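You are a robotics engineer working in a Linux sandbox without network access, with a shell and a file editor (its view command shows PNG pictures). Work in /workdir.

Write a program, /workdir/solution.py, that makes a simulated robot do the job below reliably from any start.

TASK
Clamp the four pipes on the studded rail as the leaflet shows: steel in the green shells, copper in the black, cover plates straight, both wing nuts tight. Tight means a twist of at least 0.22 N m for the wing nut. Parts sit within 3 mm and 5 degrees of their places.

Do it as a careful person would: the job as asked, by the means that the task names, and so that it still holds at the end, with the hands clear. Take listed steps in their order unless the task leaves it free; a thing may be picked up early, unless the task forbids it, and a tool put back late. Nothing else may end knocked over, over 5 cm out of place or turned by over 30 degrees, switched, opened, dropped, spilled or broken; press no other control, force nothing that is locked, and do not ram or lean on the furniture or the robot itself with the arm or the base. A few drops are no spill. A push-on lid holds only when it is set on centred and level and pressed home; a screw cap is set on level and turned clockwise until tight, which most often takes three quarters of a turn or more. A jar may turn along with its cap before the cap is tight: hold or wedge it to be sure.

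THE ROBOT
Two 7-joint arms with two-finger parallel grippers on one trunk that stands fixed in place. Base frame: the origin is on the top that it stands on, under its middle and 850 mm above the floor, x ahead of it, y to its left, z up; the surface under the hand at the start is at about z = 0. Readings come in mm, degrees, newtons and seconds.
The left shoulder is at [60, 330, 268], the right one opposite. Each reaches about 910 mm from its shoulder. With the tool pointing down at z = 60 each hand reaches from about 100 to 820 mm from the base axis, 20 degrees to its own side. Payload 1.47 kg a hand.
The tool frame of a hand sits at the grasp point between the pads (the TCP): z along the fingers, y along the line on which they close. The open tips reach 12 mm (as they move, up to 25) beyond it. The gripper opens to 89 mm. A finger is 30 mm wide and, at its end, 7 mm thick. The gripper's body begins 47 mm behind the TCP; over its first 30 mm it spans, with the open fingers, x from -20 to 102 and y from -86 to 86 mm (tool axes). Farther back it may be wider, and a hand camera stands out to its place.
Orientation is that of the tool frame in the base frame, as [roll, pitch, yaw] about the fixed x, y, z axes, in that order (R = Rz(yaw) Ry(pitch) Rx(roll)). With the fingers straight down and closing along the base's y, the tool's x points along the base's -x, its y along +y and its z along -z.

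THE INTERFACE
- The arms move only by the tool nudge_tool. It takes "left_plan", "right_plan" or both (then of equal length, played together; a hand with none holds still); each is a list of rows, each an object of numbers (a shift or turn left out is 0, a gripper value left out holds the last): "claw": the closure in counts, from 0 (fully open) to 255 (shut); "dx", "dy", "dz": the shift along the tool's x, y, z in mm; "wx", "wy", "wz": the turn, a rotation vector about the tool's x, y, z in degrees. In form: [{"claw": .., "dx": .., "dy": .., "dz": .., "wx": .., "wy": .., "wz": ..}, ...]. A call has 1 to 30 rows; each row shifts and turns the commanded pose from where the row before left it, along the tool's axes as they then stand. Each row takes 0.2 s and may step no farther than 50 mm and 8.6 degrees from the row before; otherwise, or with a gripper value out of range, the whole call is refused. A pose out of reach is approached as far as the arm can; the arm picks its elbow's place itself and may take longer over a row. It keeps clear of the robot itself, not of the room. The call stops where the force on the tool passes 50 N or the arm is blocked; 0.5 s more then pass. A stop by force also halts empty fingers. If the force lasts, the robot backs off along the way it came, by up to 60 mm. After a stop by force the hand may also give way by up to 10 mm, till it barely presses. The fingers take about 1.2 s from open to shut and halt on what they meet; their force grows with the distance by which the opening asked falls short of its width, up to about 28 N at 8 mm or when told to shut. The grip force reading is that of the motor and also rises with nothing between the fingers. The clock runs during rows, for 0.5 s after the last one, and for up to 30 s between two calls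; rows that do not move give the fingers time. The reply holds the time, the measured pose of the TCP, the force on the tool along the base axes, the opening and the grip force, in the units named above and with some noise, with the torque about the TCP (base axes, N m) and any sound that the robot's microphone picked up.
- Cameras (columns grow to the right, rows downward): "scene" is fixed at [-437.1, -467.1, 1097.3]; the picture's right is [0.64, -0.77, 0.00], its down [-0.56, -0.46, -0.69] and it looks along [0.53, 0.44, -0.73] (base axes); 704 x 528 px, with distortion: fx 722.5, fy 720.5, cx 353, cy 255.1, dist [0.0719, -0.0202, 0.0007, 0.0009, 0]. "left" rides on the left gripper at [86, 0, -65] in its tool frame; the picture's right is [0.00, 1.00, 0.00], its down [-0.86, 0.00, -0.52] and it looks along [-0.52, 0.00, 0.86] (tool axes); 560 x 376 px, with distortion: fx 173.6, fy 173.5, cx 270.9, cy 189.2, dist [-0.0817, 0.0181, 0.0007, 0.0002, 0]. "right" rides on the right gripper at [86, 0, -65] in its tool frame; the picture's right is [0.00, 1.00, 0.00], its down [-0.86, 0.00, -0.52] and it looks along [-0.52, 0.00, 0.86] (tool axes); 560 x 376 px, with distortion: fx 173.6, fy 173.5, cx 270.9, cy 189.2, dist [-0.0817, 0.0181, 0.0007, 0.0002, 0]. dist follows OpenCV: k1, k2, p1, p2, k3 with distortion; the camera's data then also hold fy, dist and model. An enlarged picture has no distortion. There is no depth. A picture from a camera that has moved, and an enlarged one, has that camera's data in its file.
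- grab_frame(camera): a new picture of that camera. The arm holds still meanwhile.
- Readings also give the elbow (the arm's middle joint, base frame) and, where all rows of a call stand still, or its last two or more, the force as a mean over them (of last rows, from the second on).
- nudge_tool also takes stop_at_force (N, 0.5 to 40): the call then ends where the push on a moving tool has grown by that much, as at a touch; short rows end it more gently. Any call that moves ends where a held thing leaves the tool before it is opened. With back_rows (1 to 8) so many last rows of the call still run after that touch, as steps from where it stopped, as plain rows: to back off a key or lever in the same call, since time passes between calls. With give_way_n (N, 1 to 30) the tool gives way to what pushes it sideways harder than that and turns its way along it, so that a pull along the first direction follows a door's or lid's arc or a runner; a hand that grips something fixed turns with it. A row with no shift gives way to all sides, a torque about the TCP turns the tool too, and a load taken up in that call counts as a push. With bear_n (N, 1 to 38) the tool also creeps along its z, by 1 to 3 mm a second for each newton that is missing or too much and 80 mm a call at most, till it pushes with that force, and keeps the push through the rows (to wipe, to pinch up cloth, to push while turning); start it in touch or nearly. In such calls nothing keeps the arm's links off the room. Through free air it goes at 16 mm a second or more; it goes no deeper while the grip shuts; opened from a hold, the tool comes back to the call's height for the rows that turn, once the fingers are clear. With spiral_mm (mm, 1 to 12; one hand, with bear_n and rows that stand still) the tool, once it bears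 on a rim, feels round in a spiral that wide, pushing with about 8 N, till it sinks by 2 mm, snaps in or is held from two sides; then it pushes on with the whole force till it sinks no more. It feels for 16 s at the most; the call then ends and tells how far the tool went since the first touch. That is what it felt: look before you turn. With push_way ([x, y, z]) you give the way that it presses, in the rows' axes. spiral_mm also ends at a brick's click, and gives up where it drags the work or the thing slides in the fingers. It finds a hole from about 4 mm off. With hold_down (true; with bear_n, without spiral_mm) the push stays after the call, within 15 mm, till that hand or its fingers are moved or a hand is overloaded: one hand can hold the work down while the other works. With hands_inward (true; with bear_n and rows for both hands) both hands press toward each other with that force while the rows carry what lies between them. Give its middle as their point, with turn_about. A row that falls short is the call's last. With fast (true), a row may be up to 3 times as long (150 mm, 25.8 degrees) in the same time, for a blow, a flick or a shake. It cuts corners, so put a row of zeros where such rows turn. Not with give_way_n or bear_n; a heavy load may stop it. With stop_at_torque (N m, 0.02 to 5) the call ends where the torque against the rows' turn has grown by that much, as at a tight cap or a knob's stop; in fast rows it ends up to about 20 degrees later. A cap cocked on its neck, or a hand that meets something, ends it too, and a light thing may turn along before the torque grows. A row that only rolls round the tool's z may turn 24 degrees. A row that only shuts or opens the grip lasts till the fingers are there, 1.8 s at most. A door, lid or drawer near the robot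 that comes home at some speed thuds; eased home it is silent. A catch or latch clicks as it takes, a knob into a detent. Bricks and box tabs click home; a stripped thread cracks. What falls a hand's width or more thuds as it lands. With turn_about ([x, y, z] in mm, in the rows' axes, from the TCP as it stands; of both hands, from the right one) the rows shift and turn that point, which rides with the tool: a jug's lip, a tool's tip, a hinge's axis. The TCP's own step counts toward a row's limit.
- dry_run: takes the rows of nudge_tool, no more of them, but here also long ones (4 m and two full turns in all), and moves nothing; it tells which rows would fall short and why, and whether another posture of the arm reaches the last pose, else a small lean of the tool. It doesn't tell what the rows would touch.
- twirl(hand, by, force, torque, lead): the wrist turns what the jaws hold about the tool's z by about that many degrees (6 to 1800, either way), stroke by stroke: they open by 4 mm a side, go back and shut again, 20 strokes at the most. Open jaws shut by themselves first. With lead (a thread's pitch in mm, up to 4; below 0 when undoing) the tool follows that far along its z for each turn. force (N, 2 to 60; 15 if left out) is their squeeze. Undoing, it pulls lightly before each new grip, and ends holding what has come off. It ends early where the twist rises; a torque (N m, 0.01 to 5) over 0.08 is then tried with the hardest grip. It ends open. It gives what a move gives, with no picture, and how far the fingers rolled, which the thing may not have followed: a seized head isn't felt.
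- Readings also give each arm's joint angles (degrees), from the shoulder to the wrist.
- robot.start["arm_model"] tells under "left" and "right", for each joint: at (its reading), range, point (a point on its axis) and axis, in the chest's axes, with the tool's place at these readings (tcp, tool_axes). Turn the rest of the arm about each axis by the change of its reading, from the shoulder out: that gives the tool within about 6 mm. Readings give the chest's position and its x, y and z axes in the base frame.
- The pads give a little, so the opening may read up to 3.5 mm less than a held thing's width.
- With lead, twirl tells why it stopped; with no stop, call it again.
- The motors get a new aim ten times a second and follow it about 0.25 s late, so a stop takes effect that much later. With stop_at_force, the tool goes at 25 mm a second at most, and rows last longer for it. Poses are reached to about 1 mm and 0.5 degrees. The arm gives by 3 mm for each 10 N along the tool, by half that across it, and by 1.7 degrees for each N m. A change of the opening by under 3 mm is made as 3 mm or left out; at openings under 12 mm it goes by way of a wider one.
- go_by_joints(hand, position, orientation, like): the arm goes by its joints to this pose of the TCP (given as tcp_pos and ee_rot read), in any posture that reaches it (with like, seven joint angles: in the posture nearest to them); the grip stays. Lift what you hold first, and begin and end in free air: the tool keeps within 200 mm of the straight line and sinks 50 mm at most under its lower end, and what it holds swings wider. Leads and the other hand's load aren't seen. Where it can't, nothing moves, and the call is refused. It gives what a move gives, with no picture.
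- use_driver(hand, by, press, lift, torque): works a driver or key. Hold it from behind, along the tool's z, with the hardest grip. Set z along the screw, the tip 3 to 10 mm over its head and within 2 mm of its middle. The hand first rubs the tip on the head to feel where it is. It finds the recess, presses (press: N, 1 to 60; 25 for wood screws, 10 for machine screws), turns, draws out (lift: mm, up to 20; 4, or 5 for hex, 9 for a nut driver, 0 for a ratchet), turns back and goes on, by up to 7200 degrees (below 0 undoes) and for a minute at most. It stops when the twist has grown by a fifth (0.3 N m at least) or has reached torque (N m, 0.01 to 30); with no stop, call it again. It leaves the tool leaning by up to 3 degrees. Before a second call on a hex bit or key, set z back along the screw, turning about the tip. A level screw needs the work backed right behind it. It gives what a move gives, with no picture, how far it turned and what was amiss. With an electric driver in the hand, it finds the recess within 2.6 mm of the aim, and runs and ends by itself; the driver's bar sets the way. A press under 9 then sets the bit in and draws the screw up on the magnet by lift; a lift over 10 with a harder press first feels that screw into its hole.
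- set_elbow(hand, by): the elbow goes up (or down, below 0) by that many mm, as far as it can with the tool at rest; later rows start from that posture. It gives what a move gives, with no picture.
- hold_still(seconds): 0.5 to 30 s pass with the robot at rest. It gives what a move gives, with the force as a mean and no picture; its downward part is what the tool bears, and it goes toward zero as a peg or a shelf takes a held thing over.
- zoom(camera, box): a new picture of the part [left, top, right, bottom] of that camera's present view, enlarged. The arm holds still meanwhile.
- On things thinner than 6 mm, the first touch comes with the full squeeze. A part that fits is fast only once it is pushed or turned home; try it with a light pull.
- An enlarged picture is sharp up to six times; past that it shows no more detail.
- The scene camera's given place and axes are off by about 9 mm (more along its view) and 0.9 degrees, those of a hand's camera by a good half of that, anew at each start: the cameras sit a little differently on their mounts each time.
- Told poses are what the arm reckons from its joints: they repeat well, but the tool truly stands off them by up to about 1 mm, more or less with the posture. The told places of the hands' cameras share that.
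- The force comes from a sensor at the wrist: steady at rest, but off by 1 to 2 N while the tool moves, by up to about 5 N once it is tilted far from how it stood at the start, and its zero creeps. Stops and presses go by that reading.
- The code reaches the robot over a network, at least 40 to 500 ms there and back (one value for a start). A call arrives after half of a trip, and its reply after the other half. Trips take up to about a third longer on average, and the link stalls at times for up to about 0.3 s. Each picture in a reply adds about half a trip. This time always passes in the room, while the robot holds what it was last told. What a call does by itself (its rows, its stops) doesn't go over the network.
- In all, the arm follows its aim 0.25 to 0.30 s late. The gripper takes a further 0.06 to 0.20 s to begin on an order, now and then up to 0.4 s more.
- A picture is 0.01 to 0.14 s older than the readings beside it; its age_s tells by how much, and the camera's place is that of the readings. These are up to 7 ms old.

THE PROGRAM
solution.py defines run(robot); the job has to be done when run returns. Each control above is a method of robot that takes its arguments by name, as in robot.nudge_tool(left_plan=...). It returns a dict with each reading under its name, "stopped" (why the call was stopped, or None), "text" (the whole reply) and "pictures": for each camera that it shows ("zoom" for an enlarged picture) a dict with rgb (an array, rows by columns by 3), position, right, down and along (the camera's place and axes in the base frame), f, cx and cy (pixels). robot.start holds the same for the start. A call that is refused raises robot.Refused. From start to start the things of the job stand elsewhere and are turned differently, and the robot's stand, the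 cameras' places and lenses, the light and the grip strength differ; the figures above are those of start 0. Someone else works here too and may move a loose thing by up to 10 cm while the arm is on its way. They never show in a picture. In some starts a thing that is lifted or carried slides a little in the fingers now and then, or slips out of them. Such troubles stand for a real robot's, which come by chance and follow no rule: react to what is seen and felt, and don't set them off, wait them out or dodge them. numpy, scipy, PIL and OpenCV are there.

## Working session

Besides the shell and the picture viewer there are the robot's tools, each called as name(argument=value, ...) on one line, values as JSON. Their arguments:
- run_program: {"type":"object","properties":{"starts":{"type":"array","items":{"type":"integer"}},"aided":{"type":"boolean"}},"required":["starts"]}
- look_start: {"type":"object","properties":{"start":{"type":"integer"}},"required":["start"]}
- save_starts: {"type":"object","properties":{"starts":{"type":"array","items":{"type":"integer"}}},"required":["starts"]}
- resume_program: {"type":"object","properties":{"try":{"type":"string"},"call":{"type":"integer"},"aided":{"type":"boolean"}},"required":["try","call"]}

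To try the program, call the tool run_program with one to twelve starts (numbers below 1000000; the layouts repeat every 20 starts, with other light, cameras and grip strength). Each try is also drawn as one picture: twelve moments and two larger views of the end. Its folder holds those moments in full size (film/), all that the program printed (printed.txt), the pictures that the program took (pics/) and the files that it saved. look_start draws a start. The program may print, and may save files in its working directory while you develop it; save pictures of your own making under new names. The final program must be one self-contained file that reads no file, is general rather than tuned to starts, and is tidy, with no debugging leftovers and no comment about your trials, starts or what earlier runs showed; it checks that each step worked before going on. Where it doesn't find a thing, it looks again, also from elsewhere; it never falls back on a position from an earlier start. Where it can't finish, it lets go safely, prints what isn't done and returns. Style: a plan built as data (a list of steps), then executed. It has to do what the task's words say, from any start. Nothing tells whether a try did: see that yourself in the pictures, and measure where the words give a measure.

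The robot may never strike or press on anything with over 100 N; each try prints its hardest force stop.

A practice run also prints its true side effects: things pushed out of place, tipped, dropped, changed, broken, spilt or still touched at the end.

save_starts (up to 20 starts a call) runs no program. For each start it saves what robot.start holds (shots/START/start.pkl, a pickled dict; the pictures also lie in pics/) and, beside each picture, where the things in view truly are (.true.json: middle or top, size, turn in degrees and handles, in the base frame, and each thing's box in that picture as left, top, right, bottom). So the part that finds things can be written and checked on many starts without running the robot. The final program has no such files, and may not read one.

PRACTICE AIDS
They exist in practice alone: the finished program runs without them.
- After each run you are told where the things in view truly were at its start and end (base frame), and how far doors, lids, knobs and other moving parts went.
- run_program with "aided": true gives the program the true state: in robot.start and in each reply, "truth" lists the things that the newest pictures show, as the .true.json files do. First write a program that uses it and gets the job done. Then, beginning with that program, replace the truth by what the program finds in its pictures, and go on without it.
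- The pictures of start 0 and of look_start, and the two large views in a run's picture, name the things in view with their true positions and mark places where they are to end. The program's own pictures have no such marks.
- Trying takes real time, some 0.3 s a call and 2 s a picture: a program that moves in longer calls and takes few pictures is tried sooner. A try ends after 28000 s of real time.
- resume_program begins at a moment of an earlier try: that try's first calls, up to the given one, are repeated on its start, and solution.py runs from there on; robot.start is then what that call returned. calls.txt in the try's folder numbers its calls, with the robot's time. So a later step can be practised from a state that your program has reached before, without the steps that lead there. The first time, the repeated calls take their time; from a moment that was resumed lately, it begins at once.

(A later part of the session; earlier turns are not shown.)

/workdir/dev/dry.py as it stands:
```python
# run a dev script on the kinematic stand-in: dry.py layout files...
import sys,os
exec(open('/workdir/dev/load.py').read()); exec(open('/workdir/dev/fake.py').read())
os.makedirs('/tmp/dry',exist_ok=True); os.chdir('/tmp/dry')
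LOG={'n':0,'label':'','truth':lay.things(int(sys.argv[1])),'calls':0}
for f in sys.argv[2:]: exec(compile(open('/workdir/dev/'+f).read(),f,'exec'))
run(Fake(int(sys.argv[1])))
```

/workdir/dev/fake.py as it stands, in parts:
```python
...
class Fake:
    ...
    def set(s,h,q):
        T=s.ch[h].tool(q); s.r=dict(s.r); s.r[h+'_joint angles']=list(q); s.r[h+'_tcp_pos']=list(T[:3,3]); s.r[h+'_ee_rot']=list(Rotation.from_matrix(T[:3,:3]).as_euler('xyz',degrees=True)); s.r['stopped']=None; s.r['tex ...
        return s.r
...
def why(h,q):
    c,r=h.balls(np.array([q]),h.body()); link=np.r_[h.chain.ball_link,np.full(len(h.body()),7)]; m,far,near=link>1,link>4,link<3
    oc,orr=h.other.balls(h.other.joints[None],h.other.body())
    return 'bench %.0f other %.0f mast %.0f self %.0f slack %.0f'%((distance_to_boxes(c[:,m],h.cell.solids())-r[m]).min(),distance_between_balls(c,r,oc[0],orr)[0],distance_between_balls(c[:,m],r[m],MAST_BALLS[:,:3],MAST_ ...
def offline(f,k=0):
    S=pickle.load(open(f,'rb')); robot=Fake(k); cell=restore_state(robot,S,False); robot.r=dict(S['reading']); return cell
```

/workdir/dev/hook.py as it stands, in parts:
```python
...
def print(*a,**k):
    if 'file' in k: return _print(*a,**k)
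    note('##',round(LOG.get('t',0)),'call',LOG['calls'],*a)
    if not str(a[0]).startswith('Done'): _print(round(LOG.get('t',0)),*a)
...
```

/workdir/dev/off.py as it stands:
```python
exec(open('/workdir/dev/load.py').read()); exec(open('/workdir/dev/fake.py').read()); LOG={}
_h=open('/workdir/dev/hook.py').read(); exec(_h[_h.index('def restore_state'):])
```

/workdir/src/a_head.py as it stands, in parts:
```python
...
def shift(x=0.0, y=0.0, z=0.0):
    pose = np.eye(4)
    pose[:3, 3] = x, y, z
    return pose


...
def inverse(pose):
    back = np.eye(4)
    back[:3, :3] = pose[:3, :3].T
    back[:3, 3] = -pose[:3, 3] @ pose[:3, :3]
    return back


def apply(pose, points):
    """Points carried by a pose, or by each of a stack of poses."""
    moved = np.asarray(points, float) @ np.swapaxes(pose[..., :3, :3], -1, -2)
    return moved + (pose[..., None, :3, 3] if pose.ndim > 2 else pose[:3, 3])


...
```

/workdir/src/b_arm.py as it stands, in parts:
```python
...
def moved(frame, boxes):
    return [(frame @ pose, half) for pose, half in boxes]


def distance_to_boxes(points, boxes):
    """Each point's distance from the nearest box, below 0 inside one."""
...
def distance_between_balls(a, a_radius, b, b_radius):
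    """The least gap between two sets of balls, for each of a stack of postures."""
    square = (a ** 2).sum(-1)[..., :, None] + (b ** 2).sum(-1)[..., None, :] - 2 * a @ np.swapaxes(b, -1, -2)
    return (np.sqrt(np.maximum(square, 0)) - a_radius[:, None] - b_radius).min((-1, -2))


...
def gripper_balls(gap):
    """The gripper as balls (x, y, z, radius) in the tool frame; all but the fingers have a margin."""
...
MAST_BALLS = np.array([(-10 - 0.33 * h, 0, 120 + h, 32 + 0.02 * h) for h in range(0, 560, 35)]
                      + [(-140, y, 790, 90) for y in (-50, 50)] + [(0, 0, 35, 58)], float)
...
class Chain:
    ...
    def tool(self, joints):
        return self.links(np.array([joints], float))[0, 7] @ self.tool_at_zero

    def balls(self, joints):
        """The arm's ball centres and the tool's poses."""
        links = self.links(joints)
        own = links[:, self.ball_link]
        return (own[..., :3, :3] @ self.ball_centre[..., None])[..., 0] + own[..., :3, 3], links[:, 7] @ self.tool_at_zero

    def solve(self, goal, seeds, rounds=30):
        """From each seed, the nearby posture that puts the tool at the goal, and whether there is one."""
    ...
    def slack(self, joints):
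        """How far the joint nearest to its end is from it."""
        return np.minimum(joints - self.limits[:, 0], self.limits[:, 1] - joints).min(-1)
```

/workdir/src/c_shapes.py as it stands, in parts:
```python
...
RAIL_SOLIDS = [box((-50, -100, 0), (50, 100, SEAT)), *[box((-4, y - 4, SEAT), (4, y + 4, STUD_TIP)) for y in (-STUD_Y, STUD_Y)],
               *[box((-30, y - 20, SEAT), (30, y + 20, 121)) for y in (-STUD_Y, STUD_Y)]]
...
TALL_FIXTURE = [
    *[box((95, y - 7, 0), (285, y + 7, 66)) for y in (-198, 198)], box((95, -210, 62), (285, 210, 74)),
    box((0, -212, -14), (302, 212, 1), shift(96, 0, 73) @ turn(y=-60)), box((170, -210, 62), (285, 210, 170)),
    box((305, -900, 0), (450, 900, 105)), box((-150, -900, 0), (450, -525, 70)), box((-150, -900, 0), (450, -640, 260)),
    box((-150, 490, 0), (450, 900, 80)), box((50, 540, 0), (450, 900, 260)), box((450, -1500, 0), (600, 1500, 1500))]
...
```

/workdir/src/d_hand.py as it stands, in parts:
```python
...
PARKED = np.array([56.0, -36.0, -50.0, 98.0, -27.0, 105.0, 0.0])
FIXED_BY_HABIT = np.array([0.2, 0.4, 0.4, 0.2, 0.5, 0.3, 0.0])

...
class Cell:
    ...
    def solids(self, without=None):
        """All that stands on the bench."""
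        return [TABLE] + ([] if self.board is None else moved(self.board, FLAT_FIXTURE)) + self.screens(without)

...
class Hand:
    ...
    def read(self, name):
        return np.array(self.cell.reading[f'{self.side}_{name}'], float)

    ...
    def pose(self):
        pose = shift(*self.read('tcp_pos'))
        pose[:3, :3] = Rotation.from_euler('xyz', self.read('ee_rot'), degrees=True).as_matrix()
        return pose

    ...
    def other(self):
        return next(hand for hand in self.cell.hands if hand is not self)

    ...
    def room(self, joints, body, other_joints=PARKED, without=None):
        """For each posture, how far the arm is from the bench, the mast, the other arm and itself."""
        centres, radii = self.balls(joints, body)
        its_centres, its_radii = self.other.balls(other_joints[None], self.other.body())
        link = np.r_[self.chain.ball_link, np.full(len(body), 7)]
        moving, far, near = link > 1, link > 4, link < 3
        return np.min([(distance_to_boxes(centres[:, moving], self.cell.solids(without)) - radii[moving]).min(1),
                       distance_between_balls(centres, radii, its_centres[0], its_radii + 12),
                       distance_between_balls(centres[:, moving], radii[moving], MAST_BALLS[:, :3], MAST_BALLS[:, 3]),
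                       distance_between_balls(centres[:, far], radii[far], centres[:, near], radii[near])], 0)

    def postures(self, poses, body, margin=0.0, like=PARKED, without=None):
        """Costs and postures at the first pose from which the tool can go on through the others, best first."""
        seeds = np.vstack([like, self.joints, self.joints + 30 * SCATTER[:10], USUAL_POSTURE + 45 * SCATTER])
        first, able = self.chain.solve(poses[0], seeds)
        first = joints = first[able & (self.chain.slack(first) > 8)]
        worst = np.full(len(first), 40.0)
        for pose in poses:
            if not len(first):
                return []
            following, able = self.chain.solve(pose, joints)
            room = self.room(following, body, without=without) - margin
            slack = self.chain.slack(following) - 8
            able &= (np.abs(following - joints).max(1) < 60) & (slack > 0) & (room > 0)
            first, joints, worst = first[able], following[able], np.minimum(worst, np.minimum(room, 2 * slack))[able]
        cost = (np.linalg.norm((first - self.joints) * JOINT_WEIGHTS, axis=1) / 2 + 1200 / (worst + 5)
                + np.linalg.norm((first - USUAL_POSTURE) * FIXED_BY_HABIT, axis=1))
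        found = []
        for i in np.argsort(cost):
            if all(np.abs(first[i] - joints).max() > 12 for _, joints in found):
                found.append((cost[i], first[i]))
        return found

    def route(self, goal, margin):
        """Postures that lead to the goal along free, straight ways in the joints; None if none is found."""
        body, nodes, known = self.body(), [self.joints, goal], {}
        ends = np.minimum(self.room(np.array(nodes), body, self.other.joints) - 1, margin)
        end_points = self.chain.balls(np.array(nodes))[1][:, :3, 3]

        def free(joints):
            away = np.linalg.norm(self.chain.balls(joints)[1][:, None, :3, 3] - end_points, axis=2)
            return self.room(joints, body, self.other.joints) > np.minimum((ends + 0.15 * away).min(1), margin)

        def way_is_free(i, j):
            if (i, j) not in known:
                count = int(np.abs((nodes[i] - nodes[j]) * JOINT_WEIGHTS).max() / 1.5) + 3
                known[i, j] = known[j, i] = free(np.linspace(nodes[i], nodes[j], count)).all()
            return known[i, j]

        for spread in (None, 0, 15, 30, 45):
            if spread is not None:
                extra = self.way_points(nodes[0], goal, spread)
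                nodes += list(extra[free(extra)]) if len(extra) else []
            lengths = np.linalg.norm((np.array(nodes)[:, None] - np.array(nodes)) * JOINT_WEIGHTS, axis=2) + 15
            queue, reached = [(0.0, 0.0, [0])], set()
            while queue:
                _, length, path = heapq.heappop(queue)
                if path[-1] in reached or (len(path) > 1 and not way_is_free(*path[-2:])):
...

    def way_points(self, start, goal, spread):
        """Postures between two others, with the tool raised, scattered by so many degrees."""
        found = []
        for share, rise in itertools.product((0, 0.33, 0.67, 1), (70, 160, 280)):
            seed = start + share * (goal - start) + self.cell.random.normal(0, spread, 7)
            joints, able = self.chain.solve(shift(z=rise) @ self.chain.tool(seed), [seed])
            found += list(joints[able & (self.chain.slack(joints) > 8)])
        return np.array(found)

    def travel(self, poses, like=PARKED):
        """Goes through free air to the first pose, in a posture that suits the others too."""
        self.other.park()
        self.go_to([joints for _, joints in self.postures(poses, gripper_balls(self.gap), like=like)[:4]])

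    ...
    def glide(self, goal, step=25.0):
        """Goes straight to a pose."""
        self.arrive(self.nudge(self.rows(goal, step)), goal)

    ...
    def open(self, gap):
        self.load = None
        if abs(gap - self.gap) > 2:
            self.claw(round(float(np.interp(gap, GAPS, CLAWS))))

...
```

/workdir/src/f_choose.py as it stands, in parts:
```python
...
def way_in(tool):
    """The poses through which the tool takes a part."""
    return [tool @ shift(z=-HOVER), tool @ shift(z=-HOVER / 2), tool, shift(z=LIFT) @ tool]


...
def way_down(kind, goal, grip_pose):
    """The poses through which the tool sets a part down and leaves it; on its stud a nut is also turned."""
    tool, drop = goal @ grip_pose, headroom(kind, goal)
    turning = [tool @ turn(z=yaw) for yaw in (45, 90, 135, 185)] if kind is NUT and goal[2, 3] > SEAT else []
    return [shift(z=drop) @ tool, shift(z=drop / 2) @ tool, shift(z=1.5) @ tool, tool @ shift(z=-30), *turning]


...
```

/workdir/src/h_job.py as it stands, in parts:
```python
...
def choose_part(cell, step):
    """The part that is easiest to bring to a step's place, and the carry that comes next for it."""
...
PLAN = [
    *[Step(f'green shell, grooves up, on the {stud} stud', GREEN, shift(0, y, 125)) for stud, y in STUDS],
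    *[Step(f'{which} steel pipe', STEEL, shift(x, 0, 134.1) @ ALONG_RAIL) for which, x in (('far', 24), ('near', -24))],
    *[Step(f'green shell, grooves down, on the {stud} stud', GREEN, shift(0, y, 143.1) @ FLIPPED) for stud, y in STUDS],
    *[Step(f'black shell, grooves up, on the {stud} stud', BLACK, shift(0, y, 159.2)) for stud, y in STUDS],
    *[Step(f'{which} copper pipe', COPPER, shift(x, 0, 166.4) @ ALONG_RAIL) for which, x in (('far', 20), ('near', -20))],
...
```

```bash
cd /workdir && python3 dev/moves.py runs/022_start54 | grep ' r ' | awk '{print}' | grep -v 'swing [0-8]$' | head -30; echo; python3 dev/moves.py runs/022_start54 | grep ' r ' | tail -25 | cut -c1-170; cat dev/truth.py
```

```text
54 73 r go_by  [81, 19, 19, 117, -30, 68, 34] [77, 108, 96] other 28/23/7 mast 50/109/1 self 193/0/10 swing 0 
54 77 r nudge stop [-22, -26, 106, 137, 39, 43, 145] [113, 86, 67] other 140/70/4 mast 45/46/18 self 106/1/8 swing 11 
54 78 r nudge stop [-29, -30, 114, 136, 45, 40, 141] [114, 86, 37] other 136/70/3 mast 29/10/7 self 111/1/8 swing 8 
54 79 r nudge  [-29, -30, 114, 136, 45, 40, 141] [114, 86, 37] other 136/70/3 mast 29/10/7 self 111/1/8 swing 0 
54 81 r nudge  [-19, -25, 101, 136, 36, 44, 147] [114, 86, 82] other 135/70/4 mast 58/10/8 self 109/1/8 swing 13 
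54 92 r nudge stop [40, 16, 45, 134, -44, 34, -88] [129, 132, 70] other 80/60/2 mast 33/107/0 self 142/0/9 swing 8 
54 93 r nudge stop [42, 21, 40, 132, -52, 33, -82] [136, 135, 41] other 80/60/2 mast 35/107/18 self 151/0/9 swing 5 
54 94 r nudge  [42, 21, 40, 132, -52, 33, -82] [136, 135, 41] other 83/60/2 mast 35/107/18 self 151/0/9 swing 0 
54 200 r go_by  [118, 19, -24, 124, -38, 34, -114] [80, 200, 95] other 35/24/7 mast 36/10/8 self 180/0/10 swing 0 
54 202 r nudge stop [116, 24, -24, 122, -39, 30, -114] [97, 206, 67] other 32/23/7 mast 33/10/7 self 184/0/10 swing 0 
54 203 r nudge stop [113, 28, -24, 121, -40, 26, -113] [111, 213, 40] other 32/23/7 mast 43/10/7 self 186/0/10 swing 0 
54 204 r nudge  [113, 28, -24, 121, -40, 26, -113] [110, 214, 40] other 32/23/7 mast 43/10/7 self 186/0/10 swing 0 
54 206 r nudge  [115, 22, -24, 121, -37, 31, -118] [110, 213, 86] other 23/24/7 mast 46/10/7 self 186/0/10 swing 0 
54 295 r go_by  [70, 45, 11, 48, -8, 87, -102] [236, 312, 251] other 31/67/5 mast 176/2/6 self 255/0/10 swing 0 
54 297 r nudge  [69, 44, 11, 55, -8, 82, -101] [236, 312, 225] other 18/67/5 mast 178/2/6 self 254/0/10 swing 0 
54 298 r nudge bear [97, 50, -45, 56, 33, 85, -119] [236, 312, 214] other 15/67/5 mast 117/4/7 self 254/0/10 swing 56 
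54 299 r nudge bear [101, 55, -58, 55, 44, 89, -123] [236, 312, 214] other 17/67/5 mast 96/4/7 self 254/0/10 swing 13 
54 300 r nudge bear [104, 61, -72, 54, 57, 94, -126] [236, 312, 212] other 18/67/5 mast 76/4/7 self 254/0/10 swing 14 
54 301 r nudge bear [104, 61, -72, 54, 57, 94, -126] [236, 312, 212] other 18/67/5 mast 76/4/7 self 254/0/10 swing 0 

54 73 r go_by  [81, 19, 19, 117, -30, 68, 34] [77, 108, 96] other 28/23/7 mast 50/109/1 self 193/0/10 swing 0 
54 77 r nudge stop [-22, -26, 106, 137, 39, 43, 145] [113, 86, 67] other 140/70/4 mast 45/46/18 self 106/1/8 swing 11 
54 78 r nudge stop [-29, -30, 114, 136, 45, 40, 141] [114, 86, 37] other 136/70/3 mast 29/10/7 self 111/1/8 swing 8 
54 79 r nudge  [-29, -30, 114, 136, 45, 40, 141] [114, 86, 37] other 136/70/3 mast 29/10/7 self 111/1/8 swing 0 
54 81 r nudge  [-19, -25, 101, 136, 36, 44, 147] [114, 86, 82] other 135/70/4 mast 58/10/8 self 109/1/8 swing 13 
54 92 r nudge stop [40, 16, 45, 134, -44, 34, -88] [129, 132, 70] other 80/60/2 mast 33/107/0 self 142/0/9 swing 8 
54 93 r nudge stop [42, 21, 40, 132, -52, 33, -82] [136, 135, 41] other 80/60/2 mast 35/107/18 self 151/0/9 swing 5 
54 94 r nudge  [42, 21, 40, 132, -52, 33, -82] [136, 135, 41] other 83/60/2 mast 35/107/18 self 151/0/9 swing 0 
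54 200 r go_by  [118, 19, -24, 124, -38, 34, -114] [80, 200, 95] other 35/24/7 mast 36/10/8 self 180/0/10 swing 0 
54 202 r nudge stop [116, 24, -24, 122, -39, 30, -114] [97, 206, 67] other 32/23/7 mast 33/10/7 self 184/0/10 swing 0 
54 203 r nudge stop [113, 28, -24, 121, -40, 26, -113] [111, 213, 40] other 32/23/7 mast 43/10/7 self 186/0/10 swing 0 
54 204 r nudge  [113, 28, -24, 121, -40, 26, -113] [110, 214, 40] other 32/23/7 mast 43/10/7 self 186/0/10 swing 0 
54 206 r nudge  [115, 22, -24, 121, -37, 31, -118] [110, 213, 86] other 23/24/7 mast 46/10/7 self 186/0/10 swing 0 
54 295 r go_by  [70, 45, 11, 48, -8, 87, -102] [236, 312, 251] other 31/67/5 mast 176/2/6 self 255/0/10 swing 0 
54 297 r nudge  [69, 44, 11, 55, -8, 82, -101] [236, 312, 225] other 18/67/5 mast 178/2/6 self 254/0/10 swing 0 
54 298 r nudge bear [97, 50, -45, 56, 33, 85, -119] [236, 312, 214] other 15/67/5 mast 117/4/7 self 254/0/10 swing 56 
54 299 r nudge bear [101, 55, -58, 55, 44, 89, -123] [236, 312, 214] other 17/67/5 mast 96/4/7 self 254/0/10 swing 13 
54 300 r nudge bear [104, 61, -72, 54, 57, 94, -126] [236, 312, 212] other 18/67/5 mast 76/4/7 self 254/0/10 swing 14 
54 301 r nudge bear [104, 61, -72, 54, 57, 94, -126] [236, 312, 212] other 18/67/5 mast 76/4/7 self 254/0/10 swing 0 
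KINDS={'green clamp shell':GREEN,'black clamp shell':BLACK,'steel pipe':STEEL,'copper pipe':COPPER,'cover plate':PLATE,'wing nut':NUT}
def truth_rail(ts):
    p=max([t['centre'] for t in ts if t['name']=='cover plate'],key=lambda c:c[1]); return shift(p[0]-155,p[1]+265,0)
def truth_part(t,rail,sign=1):
    k=KINDS[t['name']]; c=np.array(t['centre'],float); rel=c-rail[:3,3]
    if k in (GREEN,BLACK,PLATE):
        R=turn(z=t['yaw']+90)
        if t['tilt']>170: R=R@turn(x=180)
        elif t['tilt']>2:
            R=(turn(y=-t['tilt']) if rel[0]<-90 else turn(x=t['tilt']))@R
        if t['tilt'] in (0,180): c[2]=t['foot_top_z'][0]+k.shape.half[2]
    elif k is NUT:
        roll=np.degrees(np.arcsin((np.ptp(t['foot_top_z'])-16)/41))*.9 if t['tilt']>45 else 0
        R=turn(z=t['yaw'])@turn(y=roll*(1 if np.sin(np.radians(t['yaw']))<0 else -1))@turn(x=sign*t['tilt'])
    else: R=turn(z=t['yaw']); c[2]=20+k.shape.half[2]
    return Part(k,shift(*c)@R)
```

```bash
cd /workdir && python3 - <<'E'
import re
p='src/d_hand.py'; s=open(p).read()
old=s[s.index("        return np.min([(distance_to_boxes(centres[:, moving]"):s.index("    def postures(")]
new='''        robot = np.min([distance_between_balls(centres, radii, its_centres[0], its_radii),
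                        distance_between_balls(centres[:, moving], radii[moving], MAST_BALLS[:, :3], MAST_BALLS[:, 3]),
                        distance_between_balls(centres[:, far], radii[far], centres[:, near], radii[near])], 0)
        bench = (distance_to_boxes(centres[:, moving], self.cell.solids(without)) - radii[moving]).min(1)
        return bench, robot - SELF_MARGIN

'''
s=s.replace(old,new)
s=s.replace('''        """For each posture, how far the arm is from the bench, the mast, the other arm and itself."""''','''        """For each posture, how much room the arm has from the bench, and from the mast, the other arm and itself."""''')
s=s.replace('''FIXED_BY_HABIT =''','''SELF_MARGIN = 26.0      # nearer to itself than this, the robot swerves or stalls
FIXED_BY_HABIT =''')
old=s[s.index("            room = self.room(following, body, without=without) - margin"):s.index("        cost = (np.linalg.norm((first - self.joints)")]
new='''            bench, robot = self.room(following, body, without=without)
            ease = np.minimum(robot - margin / 2, 2 * self.chain.slack(following) - 16)
            able &= (np.abs(following - joints).max(1) < 60) & (ease > 0) & (bench > margin)
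            first, joints, worst = first[able], following[able], np.minimum(worst, ease)[able]
'''
s=s.replace(old,new)
s=s.replace("worst = np.full(len(first), 40.0)","worst = np.full(len(first), 50.0)")
s=s.replace("+ 1200 / (worst + 5)","+ 3000 / (worst + 8)")
s=s.replace("ends = np.minimum(self.room(np.array(nodes), body, self.other.joints) - 1, margin)","ends = np.minimum(np.min(self.room(np.array(nodes), body, self.other.joints), 0) - 1, margin)")
s=s.replace("return self.room(joints, body, self.other.joints) > np.minimum","return np.min(self.room(joints, body, self.other.joints), 0) > np.minimum")
open(p,'w').write(s)
E
grep -n "room(" src/*.py | grep -v finger_room; cat > dev/dryall.sh <<'E'
#!/bin/bash
# dry run on the given layouts, two at a time
cd /workdir
one(){ DRY=/tmp/dry$1 timeout 1500 python3 dev/dry.py $1 hook.py blind.py > /tmp/dry_$1.txt 2>&1; }
export -f one
printf '%s\n' "$@" | xargs -P2 -I{} bash -c 'one {}'
for k in "$@"; do echo "== $k: $(grep -c ' take ' /tmp/dry$k/log.txt) takes"; awk '{$1="";print}' /tmp/dry_$k.txt | uniq -c | cut -c1-170; done
E
chmod +x dev/dryall.sh; sed -i "s#os.makedirs('/tmp/dry',exist_ok=True); os.chdir('/tmp/dry')#import shutil; D=os.environ.get('DRY','/tmp/dry'); shutil.rmtree(D,ignore_errors=True); os.makedirs(D); os.chdir(D)#" dev/dry.py; time dev/dryall.sh 8 14
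```

```text
src/d_hand.py:115:    def room(self, joints, body, other_joints=PARKED, without=None):
src/d_hand.py:137:            bench, robot = self.room(following, body, without=without)
src/d_hand.py:152:        ends = np.minimum(np.min(self.room(np.array(nodes), body, self.other.joints), 0) - 1, margin)
src/d_hand.py:157:            return np.min(self.room(joints, body, self.other.joints), 0) > np.minimum((ends + 0.15 * away).min(1), margin)
src/f_choose.py:60:def headroom(kind, pose):
src/f_choose.py:67:    tool, drop = goal @ grip_pose, headroom(kind, goal)
src/g_handle.py:68:    hand.retreat(shift(z=headroom(part.kind, part.pose)) @ hand.aim)
src/g_handle.py:90:    rise, start = headroom(hand.load.kind, hand.load.pose), hand.aim
src/h_job.py:34:                hand.retreat(shift(z=headroom(hand.load.kind, hand.load.pose)) @ hand.aim)
== 8: 30 takes
      4  far steel pipe: the steel pipe did not come to its seat
      1  FAILED far steel pipe [ 55. 245. 32.5]
      4  near steel pipe: the steel pipe did not come to its seat
      1  FAILED near steel pipe [ 55. 301. 32.5]
      4  far copper pipe: the copper pipe did not come to its seat
      1  FAILED far copper pipe [ 55. 354. 29.]
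      4  near copper pipe: the copper pipe did not come to its seat
      1  FAILED near copper pipe [ 55. 404. 29.]
== 14: 35 takes
      4  far steel pipe: the steel pipe did not come to its seat
      1  FAILED far steel pipe [ 55. 245. 32.5]
      4  near steel pipe: the steel pipe did not come to its seat
      1  FAILED near steel pipe [ 55. 301. 32.5]
      3  black shell, grooves up, on the right stud: the right arm finds no free way
      4  far copper pipe: the copper pipe did not come to its seat
      1  FAILED far copper pipe [ 55. 354. 29.]
      4  near copper pipe: the copper pipe did not come to its seat
      1  FAILED near copper pipe [ 55. 404. 29.]
real	1m14.163s
user	2m2.623s
sys	0m2.231s
```

```bash
cd /workdir && cat >> dev/blind.py <<'E'
def sink(hand,goal,distance): hand.glide(goal@inverse(hand.load_pose))
E
time dev/dryall.sh $(seq 0 19)
```

```text
== 0: 17 takes
      4  wing nut tight on the right stud: no wing nut can be taken
      1  FAILED wing nut tight on the right stud [ 192. -435. 10.]
== 1: 20 takes
      3  wing nut tight on the left stud: the left arm finds no free way
      1  FAILED wing nut tight on the left stud [ 133. -436. 9.]
== 2: 18 takes
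      1  green shell, grooves up, on the right stud: the right arm finds no free way
      4  wing nut tight on the right stud: no wing nut can be taken
      1  FAILED wing nut tight on the right stud [ 230. -435. 10.]
== 3: 17 takes
      4  wing nut tight on the right stud: no wing nut can be taken
      1  FAILED wing nut tight on the right stud [ 169. -438. 9.]
== 4: 18 takes
      4  black shell, grooves up, on the right stud: no black shell can be taken
      1  FAILED black shell, grooves up, on the right stud [ 57. -158. 19.25]
== 5: 18 takes
== 6: 19 takes
== 7: 16 takes
      4  wing nut tight on the right stud: no wing nut can be taken
      1  FAILED wing nut tight on the right stud [ 219. -226. 20.]
== 8: 18 takes
== 9: 17 takes
      4  wing nut tight on the right stud: no wing nut can be taken
      1  FAILED wing nut tight on the right stud [ 280. -332. 20.]
== 10: 17 takes
      4  wing nut tight on the right stud: no wing nut can be taken
      1  FAILED wing nut tight on the right stud [ -23. -439. 8.]
== 11: 17 takes
      4  wing nut tight on the right stud: no wing nut can be taken
      1  FAILED wing nut tight on the right stud [-120. -301. 8.]
== 12: 19 takes
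== 13: 15 takes
      4  black shell, grooves up, on the right stud: no black shell can be taken
      1  FAILED black shell, grooves up, on the right stud [ 265. -254. 19.25]
      4  wing nut tight on the right stud: no wing nut can be taken
      1  FAILED wing nut tight on the right stud [ 186. -445. 7.]
== 14: 23 takes
      3  black shell, grooves up, on the right stud: the right arm finds no free way
== 15: 18 takes
      4  wing nut tight on the right stud: no wing nut can be taken
      1  FAILED wing nut tight on the right stud [ 198. -436. 10.]
== 16: 13 takes
      4  black shell, grooves up, on the right stud: no black shell can be taken
      1  FAILED black shell, grooves up, on the right stud [ 80. -35. 19.25]
      4  wing nut tight on the left stud: no wing nut can be taken
      1  FAILED wing nut tight on the left stud [ 63. -432. 9.]
      4  wing nut tight on the right stud: no wing nut can be taken
      1  FAILED wing nut tight on the right stud [ 282. -241. 20.]
== 17: 14 takes
      4  wing nut tight on the left stud: no wing nut can be taken
      1  FAILED wing nut tight on the left stud [ 89. -434. 9.]
      4  wing nut tight on the right stud: no wing nut can be taken
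      1  FAILED wing nut tight on the right stud [ 50. -155. 20.]
== 18: 16 takes
      4  wing nut tight on the right stud: no wing nut can be taken
      1  FAILED wing nut tight on the right stud [ 248. -248. 20.]
== 19: 17 takes
      4  black shell, grooves up, on the left stud: no black shell can be taken
      1  FAILED black shell, grooves up, on the left stud [-86. 46. 19.25]
      4  black shell, grooves up, on the right stud: no black shell can be taken
      1  FAILED black shell, grooves up, on the right stud [ 256. -236. 19.25]
real	5m27.485s
user	9m54.710s
sys	0m12.641s
```

```bash
cd /workdir && for k in 1 2 14; do echo == $k; grep -B2 -A1 "no free way" /tmp/dry$k/log.txt | cut -c1-200 | grep -v "gap\|release" | head -12; done; grep -h " take " /tmp/dry8/log.txt | cut -c1-170
```

```text
== 1
 take 200 wing nut [  30. -310.   20.] left stage w 40.4 o 56 at [ 0.   6.4 -2.8] lean 60 -> 30 goal [  30.  -310.    22.4] tip 0
## 163 call 203 wing nut tight on the left stud: the left arm finds no free way
 take 203 wing nut [  30. -310.   20.] left stage w 40.4 o 56 at [ 0.   6.4 -2.8] lean 60 -> 30 goal [  30.  -310.    22.4] tip 0
## 163 call 203 wing nut tight on the left stud: the left arm finds no free way
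 take 203 wing nut [  30. -310.   20.] left stage w 40.4 o 56 at [ 0.   6.4 -2.8] lean 60 -> 30 goal [  30.  -310.    22.4] tip 0
## 163 call 203 wing nut tight on the left stud: the left arm finds no free way
## 163 call 203 FAILED wing nut tight on the left stud [ 133. -436.    9.]
== 2
 take 13 green shell [-126.  -28.   17.] right FINAL w 82.0 o 89 at [ 0.  -1.5  5.5] lean 19 -> 15 goal [  0.  -62.5 125. ] tip 0
## 21 call 21 green shell, grooves up, on the right stud: the right arm finds no free way
 take 22 green shell [-126.  -28.  107.] right FINAL w 30.0 o 46 at [2.1 0.  3.6] lean 19 -> 30 goal [  0.  -62.5 125. ] tip 0
== 14
 take 90 black shell [-113.  -31.   17.] right FINAL w 30.0 o 46 at [0.1 0.  0.4] lean 30 -> 15 goal [  0.  -62.5 159.2] tip 0
## 85 call 98 black shell, grooves up, on the right stud: the right arm finds no free way
 take 105 black shell [-113.  -31.   17.] right FINAL w 30.0 o 46 at [0.1 0.  0.4] lean 30 -> 15 goal [  0.  -62.5 159.2] tip 0
## 88 call 111 black shell, grooves up, on the right stud: the right arm finds no free way
 take 118 black shell [-113.  -31.   17.] right FINAL w 30.0 o 46 at [0.1 0.  0.4] lean 30 -> 15 goal [  0.  -62.5 159.2] tip 0
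## 91 call 124 black shell, grooves up, on the right stud: the right arm finds no free way
 take 0 green shell [-122. -407.    9.] right FINAL w 82.0 o 89 at [ 0.  -1.5  5.5] lean 15 -> 15 goal [  0.   62.5 125. ] tip 0
 take 14 green shell [ -45. -250.   21.] right FINAL w 30.0 o 46 at [0.  0.  2.1] lean 0 -> 0 goal [  0.  -62.5 125. ] tip 0
 take 26 steel pipe [ 55.  245.   32.5] left FINAL w 25.0 o 41 at [ 0.   0.  -5.8] lean 0 -> 0 goal [ 24.    0.  134.1] tip 0
 take 40 steel pipe [ 55.  301.   32.5] left FINAL w 25.0 o 41 at [-1.   0.  -3.7] lean 15 -> 15 goal [-24.    0.  134.1] tip 0
 take 56 green shell [ -45. -390.   21.] left FINAL w 30.0 o 46 at [-0.   0.   0.2] lean 0 -> 0 goal [  0.   62.5 143.1] tip 180
 take 67 green shell [ -45. -320.   21.] right FINAL w 30.0 o 46 at [-0.   0.   0.2] lean 0 -> 0 goal [  0.  -62.5 143.1] tip 180
 take 80 black shell [  25.  -175.    19.2] right FINAL w 30.0 o 46 at [-10.   0.  -2.] lean 0 -> 0 goal [  0.   62.5 159.2] tip 0
 take 92 black shell [ -89.  -164.    19.2] right FINAL w 30.0 o 46 at [ 0.  0. -2.] lean 0 -> 0 goal [  0.  -62.5 159.2] tip 0
 take 104 copper pipe [ 55. 354.  29.] left FINAL w 18.0 o 34 at [ 0.   0.  -5.8] lean 0 -> 0 goal [ 20.    0.  166.4] tip 0
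 take 118 copper pipe [ 55. 404.  29.] left FINAL w 18.0 o 34 at [ 0.   0.  -5.8] lean 0 -> 0 goal [-20.    0.  166.4] tip 0
 take 132 black shell [  56.  -390.    19.2] right FINAL w 68.0 o 84 at [0. 0. 2.] lean 0 -> 0 goal [  0.   62.5 173.7] tip 180
 take 145 black shell [  56.  -320.    19.2] right FINAL w 68.0 o 84 at [0. 0. 2.] lean 0 -> 0 goal [  0.  -62.5 173.7] tip 180
 take 157 cover plate [ 155.  -330.    23.5] right FINAL w 30.0 o 46 at [ 0.   0.  -2.4] lean 0 -> 0 goal [  0.   62.5 183.3] tip 0
 take 169 cover plate [ 155.  -265.    23.5] right FINAL w 66.0 o 82 at [  0.  -10.   -2.4] lean 0 -> 0 goal [  0.  -62.5 183.3] tip 0
 take 182 wing nut [ 240. -396.   20.] left stage w 40.4 o 56 at [ 0.   6.4 -2.8] lean 60 -> 30 goal [  30.  -385.    22.4] tip 0
 take 198 wing nut [  30.  -385.    22.4] left FINAL w 3.8 o 20 at [0.  0.  0.8] lean 0 -> 0 goal [  0.   62.5 196.3] tip 0
 take 209 wing nut [  50. -256.   20.] right stage w 40.4 o 56 at [ 0.   6.4 -2.8] lean 60 -> 30 goal [  30.  -385.    22.4] tip 0
 take 224 wing nut [  30.  -385.    22.4] left FINAL w 3.8 o 20 at [0.  0.  0.8] lean 0 -> 0 goal [  0.  -62.5 196.3] tip 0
```

```bash
cd /workdir && cat > dev/t2.py <<'E'
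exec(open('/workdir/dev/off.py').read())
for k,f,si in ((14,'/tmp/dry14/s090_choose.pkl',7),(2,'/tmp/dry2/s013_choose.pkl',1),(1,'/tmp/dry1/s200_choose.pkl',14)):
    cell=offline(f,k); part,c=choose_part(cell,PLAN[si]); h=c.hand
    print(k,h.side,'now',h.joints.round(),'taking',c.taking.round(),why(h,c.taking),'setting',c.setting.round(),why(h,c.setting))
    if k!=1:
        q=h.chain.solve(shift(z=45)@part.pose@c.grip.pose,[c.taking])[0][0]; cell.reading=cell.robot.set(h.side,q); h.load,h.load_pose=part,inverse(c.grip.pose)
        cell.reading=cell.robot.set(h.other.side,PARKED)
        ps=h.postures(way_down(part.kind,c.goal,c.grip.pose),gripper_balls(30),like=c.setting)
    else: ps=h.postures(way_in(part.pose@c.grip.pose),gripper_balls(56),like=c.taking)
    print(' from',h.joints.round(),why(h,h.joints))
    for cost,g in ps[:5]:
        t=time.time(); w=h.route(g,6); print('  ',round(cost),g.round(),why(h,g),None if w is None else len(w),round(time.time()-t,1))
    for q in np.linspace(h.joints,ps[0][1],9): print('     ',h.chain.tool(q)[:3,3].round(),why(h,q))
E
python3 dev/t2.py
```

```text
14 right now [72. 44.  5. 52. -3. 84. 76.] taking [  93.   18.    2.  122.  -48.   39. -107.] bench 41 other 30 mast 56 self 184 slack 57 setting [60. 20.  6. 90. 12. 77. 62.] bench 25 other 143 mast 189 self 231 slack 63
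 from [  91.   21.    1.  120.  -49.   37. -109.] bench 35 other 26 mast 73 self 188 slack 59
   116 [65. 20. -0. 89. 14. 78. 61.] bench 11 other 142 mast 194 self 231 slack 62 None 0.6
   118 [49. 21. 20. 90.  7. 77. 66.] bench 11 other 142 mast 179 self 230 slack 63 None 0.4
   119 [ 79.  21. -17.  89.  20.  79.  57.] bench 11 other 142 mast 212 self 231 slack 62 None 0.4
   125 [37. 23. 35. 90.  1. 76. 70.] bench 11 other 142 mast 174 self 230 slack 63 None 0.4
   130 [ 96.  24. -39.  89.  28.  82.  52.] bench 11 other 142 mast 200 self 232 slack 62 None 0.4
      [111. 213.  84.] bench 35 other 26 mast 73 self 188 slack 59
      [148. 214. 101.] bench -10 other 24 mast 98 self 194 slack 63
      [179. 210. 118.] bench -28 other 36 mast 121 self 200 slack 67
      [203. 203. 134.] bench -17 other 16 mast 145 self 206 slack 71
      [221. 196. 150.] bench -18 other 46 mast 167 self 212 slack 74
      [232. 190. 167.] bench -17 other 100 mast 188 self 217 slack 74
      [238. 187. 187.] bench -10 other 107 mast 202 self 222 slack 70
      [241. 186. 211.] bench -10 other 123 mast 198 self 226 slack 66
      [241. 187. 239.] bench 11 other 142 mast 194 self 231 slack 62
2 right now [ 56. -36. -50.  98. -27. 105.   0.] taking [  82.   14.    6.  127.  -28.   25. -158.] bench 35 other 43 mast 78 self 175 slack 11 setting [-34. -32.  91. 113.  46.  60. 129.] bench 49 other 37 mast 106 self 179 slack 40
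 from [  81.   19.    5.  124.  -29.   24. -159.] bench 16 other 30 mast 93 self 181 slack 10Traceback (most recent call last):
  File "/workdir/dev/t2.py", line 13, in <module>
    for q in np.linspace(h.joints,ps[0][1],9): print('     ',h.chain.tool(q)[:3,3].round(),why(h,q))
                                  ~~^^^
IndexError: list index out of range
```

```bash
cd /workdir && python3 - <<'E'
p='src/d_hand.py'; s=open(p).read()
old=s[s.index("    def way_points("):s.index("    def travel(")]
new='''    def way_points(self, start, goal, spread):
        """Postures between two others, with the tool raised, and scattered by so many mm."""
        found, random = [], self.cell.random
        for share, rise in itertools.product((0, 0, 0.33, 0.67, 1, 1), (20, 70, 160, 280)):
            seed = start + share * (goal - start) + random.normal(0, spread / 8, 7)
            joints, able = self.chain.solve(shift(*random.normal(0, spread, 2), rise) @ self.chain.tool(seed), [seed], 10)
            found += list(joints[able & (self.chain.slack(joints) > 8)])
        return np.unique(found, axis=0)

'''
s=s.replace(old,new)
s=s.replace("for spread in (None, 0, 15, 30, 45):","for spread in (None, 0, 50, 80, 120, 200):")
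open(p,'w').write(s)
E
sed -i 's/gripper_balls(30),like/gripper_balls(c.grip.width),like/; s/^    for q in np.linspace.*//; s/h.load,h.load_pose=part,inverse(c.grip.pose)/h.load,h.load_pose=part,inverse(c.grip.pose); cell.reading[h.side+"_finger_gap"]=c.grip.width/' dev/t2.py; python3 dev/t2.py
```

```text
14 right now [72. 44.  5. 52. -3. 84. 76.] taking [  93.   18.    2.  122.  -48.   39. -107.] bench 41 other 30 mast 56 self 184 slack 57 setting [60. 20.  6. 90. 12. 77. 62.] bench 25 other 143 mast 189 self 231 slack 63
 from [  91.   21.    1.  120.  -49.   37. -109.] bench 35 other 26 mast 73 self 188 slack 59
   116 [65. 20. -0. 89. 14. 78. 61.] bench 11 other 142 mast 194 self 231 slack 62 4 0.5
   118 [49. 21. 20. 90.  7. 77. 66.] bench 11 other 142 mast 179 self 230 slack 63 None 0.9
   119 [ 79.  21. -17.  89.  20.  79.  57.] bench 11 other 142 mast 212 self 231 slack 62 3 0.4
   125 [37. 23. 35. 90.  1. 76. 70.] bench 11 other 142 mast 174 self 230 slack 63 None 0.7
   130 [ 96.  24. -39.  89.  28.  82.  52.] bench 11 other 142 mast 200 self 232 slack 62 4 0.6
2 right now [ 56. -36. -50.  98. -27. 105.   0.] taking [  82.   14.    6.  127.  -28.   25. -158.] bench 35 other 43 mast 78 self 175 slack 11 setting [-34. -32.  91. 113.  46.  60. 129.] bench 49 other 37 mast 106 self 179 slack 40
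 from [  81.   19.    5.  124.  -29.   24. -159.] bench 15 other 30 mast 93 self 181 slack 10
   186 [-35. -22.  96. 114.  36.  55. 136.] bench 10 other 122 mast 138 self 176 slack 33 None 1.0
   207 [113.   5. -45. 115.  12.  47. 152.] bench 10 other 122 mast 205 self 195 slack 17 4 0.7
   212 [101.   4. -32. 116.  10.  47. 153.] bench 10 other 122 mast 209 self 195 slack 16 None 0.8
   219 [ 85.   4. -16. 116.   9.  47. 154.] bench 10 other 122 mast 212 self 195 slack 15 4 0.5
   229 [ 70.   4.  -0. 116.   7.  47. 155.] bench 10 other 122 mast 214 self 195 slack 14 5 0.4
1 left now [ 56. -36. -50.  98. -27. 105.   0.] taking [ 88.  62.  20.  84. 103. -84. -33.] bench 37 other 26 mast 41 self 236 slack 11 setting [ 65.  36. -12.  92.  32.  74.  39.] bench 20 other -31 mast 181 self 228 slack 65
 from [ 56. -36. -50.  98. -27. 105.   0.] bench 126 other 360 mast 198 self 221 slack 71
   384 [ 88.  62.  20.  84. 103. -84. -33.] bench 37 other 26 mast 41 self 236 slack 11 None 1.1
   461 [ 99.  31.  -3. 116. -66.  68. 144.] bench 37 other -5 mast 29 self 195 slack 25 None 1.2
```

```bash
cd /workdir && grep -n "did not get there" -B8 runs/022_start45/log.txt | cut -c1-220 | head -30; grep "315.7" runs/022_start45/moves.txt | cut -c1-250; ls runs/022_start45/*.pkl | grep choose | head -30 | xargs -n1 basename | tr '\n' ' '
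```

```text
151 276 r nudge stop_a [ 58.   0. -15. 153.  35.  25.  80.] [315.7 -70.   46. ] 37.5 [-0.5 -0.7 -0.6] stopped in row 8 (right hand): the force on the tool changed by as much as was asked; the commanded pose now lies on the row's line, as far along as
s043_choose.pkl s062_choose.pkl s082_choose.pkl s097_choose.pkl s113_choose.pkl s129_choose.pkl s146_choose.pkl s152_choose.pkl s169_choose.pkl s190_choose.pkl s205_choose.pkl s220_choose.pkl s238_choose.pkl s256_choose.pkl s274_choose.pkl s292_choose.pkl s311_choose.pkl 
```

```bash
cd /workdir && grep -n "move 151" -B5 -A8 runs/022_start45/log.txt | cut -c1-220; sed -n '/^14[7-9] /p;/^15[0-3] /p' runs/022_start45/moves.txt | cut -c1-130; cat > dev/t3.py <<'E'
exec(open('/workdir/dev/off.py').read())
cell=offline('/workdir/runs/022_start45/s152_choose.pkl',5); h=cell.hands[0]; T=h.pose
print(T.round(2)); B=gripper_balls(37.5); C=apply(T,B[:,:3])
for p in cell.parts:
    d=distance_to_boxes(C,p.solids())-B[:,3]; i=d.argmin()
    if d[i]<25: print(p.kind.name,p.pose[:3,3].round(),round(d[i],1),B[i],C[i].round())
for s in moved(cell.board,TALL_FIXTURE)+moved(cell.rail,RAIL_SOLIDS):
    d=distance_to_boxes(C,[s])-B[:,3]; i=d.argmin()
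    if d[i]<25: print(s[0][:3,3].round(),s[1],round(d[i],1),B[i],C[i].round())
E
python3 dev/t3.py
```

```text
85-  rail ['v050_measuremounted-l-green'] [285.6 100.4  -0. ] -0.0 q 0.37
86-  on rail v050_measuremounted-l-green [-0.  -0.3  0.   0.  -0.   0.3] q 0.69 err [-0.5  0.5  0.1] (yaw -90.0 tilt 180)
87-## 265 call 146 Done: green shell, grooves down, on the right stud
88- take 146 black shell [  28.2 -163.2   19.2] right FINAL w 30.0 o 38 at [-0.1  0.   0.5] lean 15 -> 15 goal [  0.2  62.5 159.2] tip 0
89-  identify ['v051_remeasure-r-black'] [  28. -163.   19.] -> [  27.7 -163.9   19.2] yaw 111.0 up [-0. -0.  1.] q 0.68 err [1.1 0.1 0.2] (yaw -159.0 tilt 0)
90:    move 151 {'stop_at_force': 5} [ -2.7   6.8 -26.4] F [-0.5 -0.7 -0.6] T [ 0.1  -0.07 -0.03] 2.6s stopped in row 8 (right hand): the force on the tool changed by as muc
91-## 278 call 152 black shell, grooves up, on the left stud: the fingers did not get hold of the black shell
92- take 152 black shell [  27.7 -163.9   19.2] right FINAL w 30.0 o 38 at [-0.1  0.   0.5] lean 15 -> 15 goal [  0.2  62.5 159.2] tip 0
93-  identify ['v052_remeasure-r-black'] [  28. -164.   19.] -> [  27.9 -163.9   19.2] yaw 111.1 up [-0. -0.  1.] q 0.68 err [1.3 0.1 0.2] (yaw -159.0 tilt 0)
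94-  gap 29.9 force [-0.6  0.  -0.5] [ 0.   0.  -0.3  0.  -0.1  0. ]
95-  in hand 53 [-0.1  0.   0.1] [-0.6 -0.   0.5] gap 29.9 err [1.1 0.  0.2] (yaw -159.0 tilt 0)
96-  in hand 54 [-0.1  0.   0. ] [-0.8  0.   0.3] gap 29.9 err [-0.1  0.8 -0.6] (yaw -90.0 tilt 0)
97-    move 164 {'bear_n': 4} [ -0.2  -0.2 -21.9] F [-0.1 -0.3 -0.4] T [ 0.03 -0.02  0.  ] 3.4s 
98-    move 165 {'bear_n': 4} [  0.3  -0.2 -26.5] F [-0.3 -0.6  4.4] T [-0.03 -0.03  0.02] 5.2s 
147 268 l go_by [ 52. -34. -49.  98. -25. 104.  -2.] [402.9 477.2 434.5] 37.5 [ 0.6 -0.7  0.1] 
148 271 r go_by [ 54. -12. -16. 153.  19.  35.  91.] [321.8 -83.9 106.1] 37.5 [-0.3 -0.2 -0.3] 
150 274 r nudge stop_a [ 56.  -5. -16. 154.  26.  29.  86.] [318.4 -76.8  72.4] 37.5 [-0.5 -0.2 -0.3] 
151 276 r nudge stop_a [ 58.   0. -15. 153.  35.  25.  80.] [315.7 -70.   46. ] 37.5 [-0.5 -0.7 -0.6] stopped in row 8 (right hand
152 278 r nudge [ 52. -12. -16. 153.  20.  36.  90.] [322.4 -84.8 106.7] 37.5 [-0.7 -0.2 -0.5] 
153 280 r go_by [ 52. -12. -16. 153.  20.  36.  90.] [322.2 -84.8 106.2] 37.5 [-0.3 -0.6 -0.5] 
[[  0.35  -0.93  -0.09 322.4 ]
 [ -0.9   -0.36   0.25 -84.8 ]
 [ -0.27  -0.    -0.96 106.7 ]
 [  0.     0.     0.     1.  ]]
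```

```bash
cd /workdir && sed -i 's/^print(T.round(2))/T[:3,3]=315.7,-70,46; print(T.round(2))/' dev/t3.py && python3 dev/t3.py; ls runs/022_start45/ | head -20 | tr '\n' ' '; python3 - <<'E'
exec(open('/workdir/dev/off.py').read())
cell=offline('/workdir/runs/022_start45/s152_choose.pkl',5); h=cell.hands[0]
q=np.array([58.,0,-15,153,35,25,80]); c,r=h.balls(q[None],gripper_balls(37.5)); d=distance_to_boxes(c[0],cell.solids())-r
for i in np.argsort(d[:25])[:6]: print(i,d[i].round(),c[0,i].round())
print(why(h,q))
E
```

```text
[[  0.35  -0.93  -0.09 315.7 ]
 [ -0.9   -0.36   0.25 -70.  ]
 [ -0.27  -0.    -0.96  46.  ]
 [  0.     0.     0.     1.  ]]
black shell [313. -63.  19.] 3.6 [ 12.6  -22.05  20.73   3.4 ] [339. -68.  23.]
steel pipe [309. 101. 134.] 23.0 [-44.  -7. -89.  18.] [315. -50. 144.]
[475. -97.  33.] [95.  7. 33.] 19.1 [  0.   -44.75 -38.87  18.  ] [361. -64.  84.]
[475. 101.  68.] [ 95. 210.   6.] 3.3 [  0.   -44.75 -38.87  18.  ] [361. -64.  84.]
[463. 101. 201.] [151.  212.    7.5] 3.6 [  0.   -44.75 -38.87  18.  ] [361. -64.  84.]
calls.txt film film.png log.txt moves.txt pics printed.txt s043_choose.pkl s062_choose.pkl s082_choose.pkl s097_choose.pkl s113_choose.pkl s129_choose.pkl s146_choose.pkl s152_choose.pkl s169_choose.pkl s190_choose.pkl s205_choose.pkl s220_choose.pkl s238_choose.pkl 0 -68.0 [  60. -330.    6.]
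1 8.0 [  60. -330.   68.]
2 48.0 [  60. -330.  108.]
24 77.0 [ 331. -110.  226.]
3 88.0 [  60. -330.  148.]
23 97.0 [ 336. -122.  274.]
bench 3 other 383 mast 201 self 122 slack 26
```

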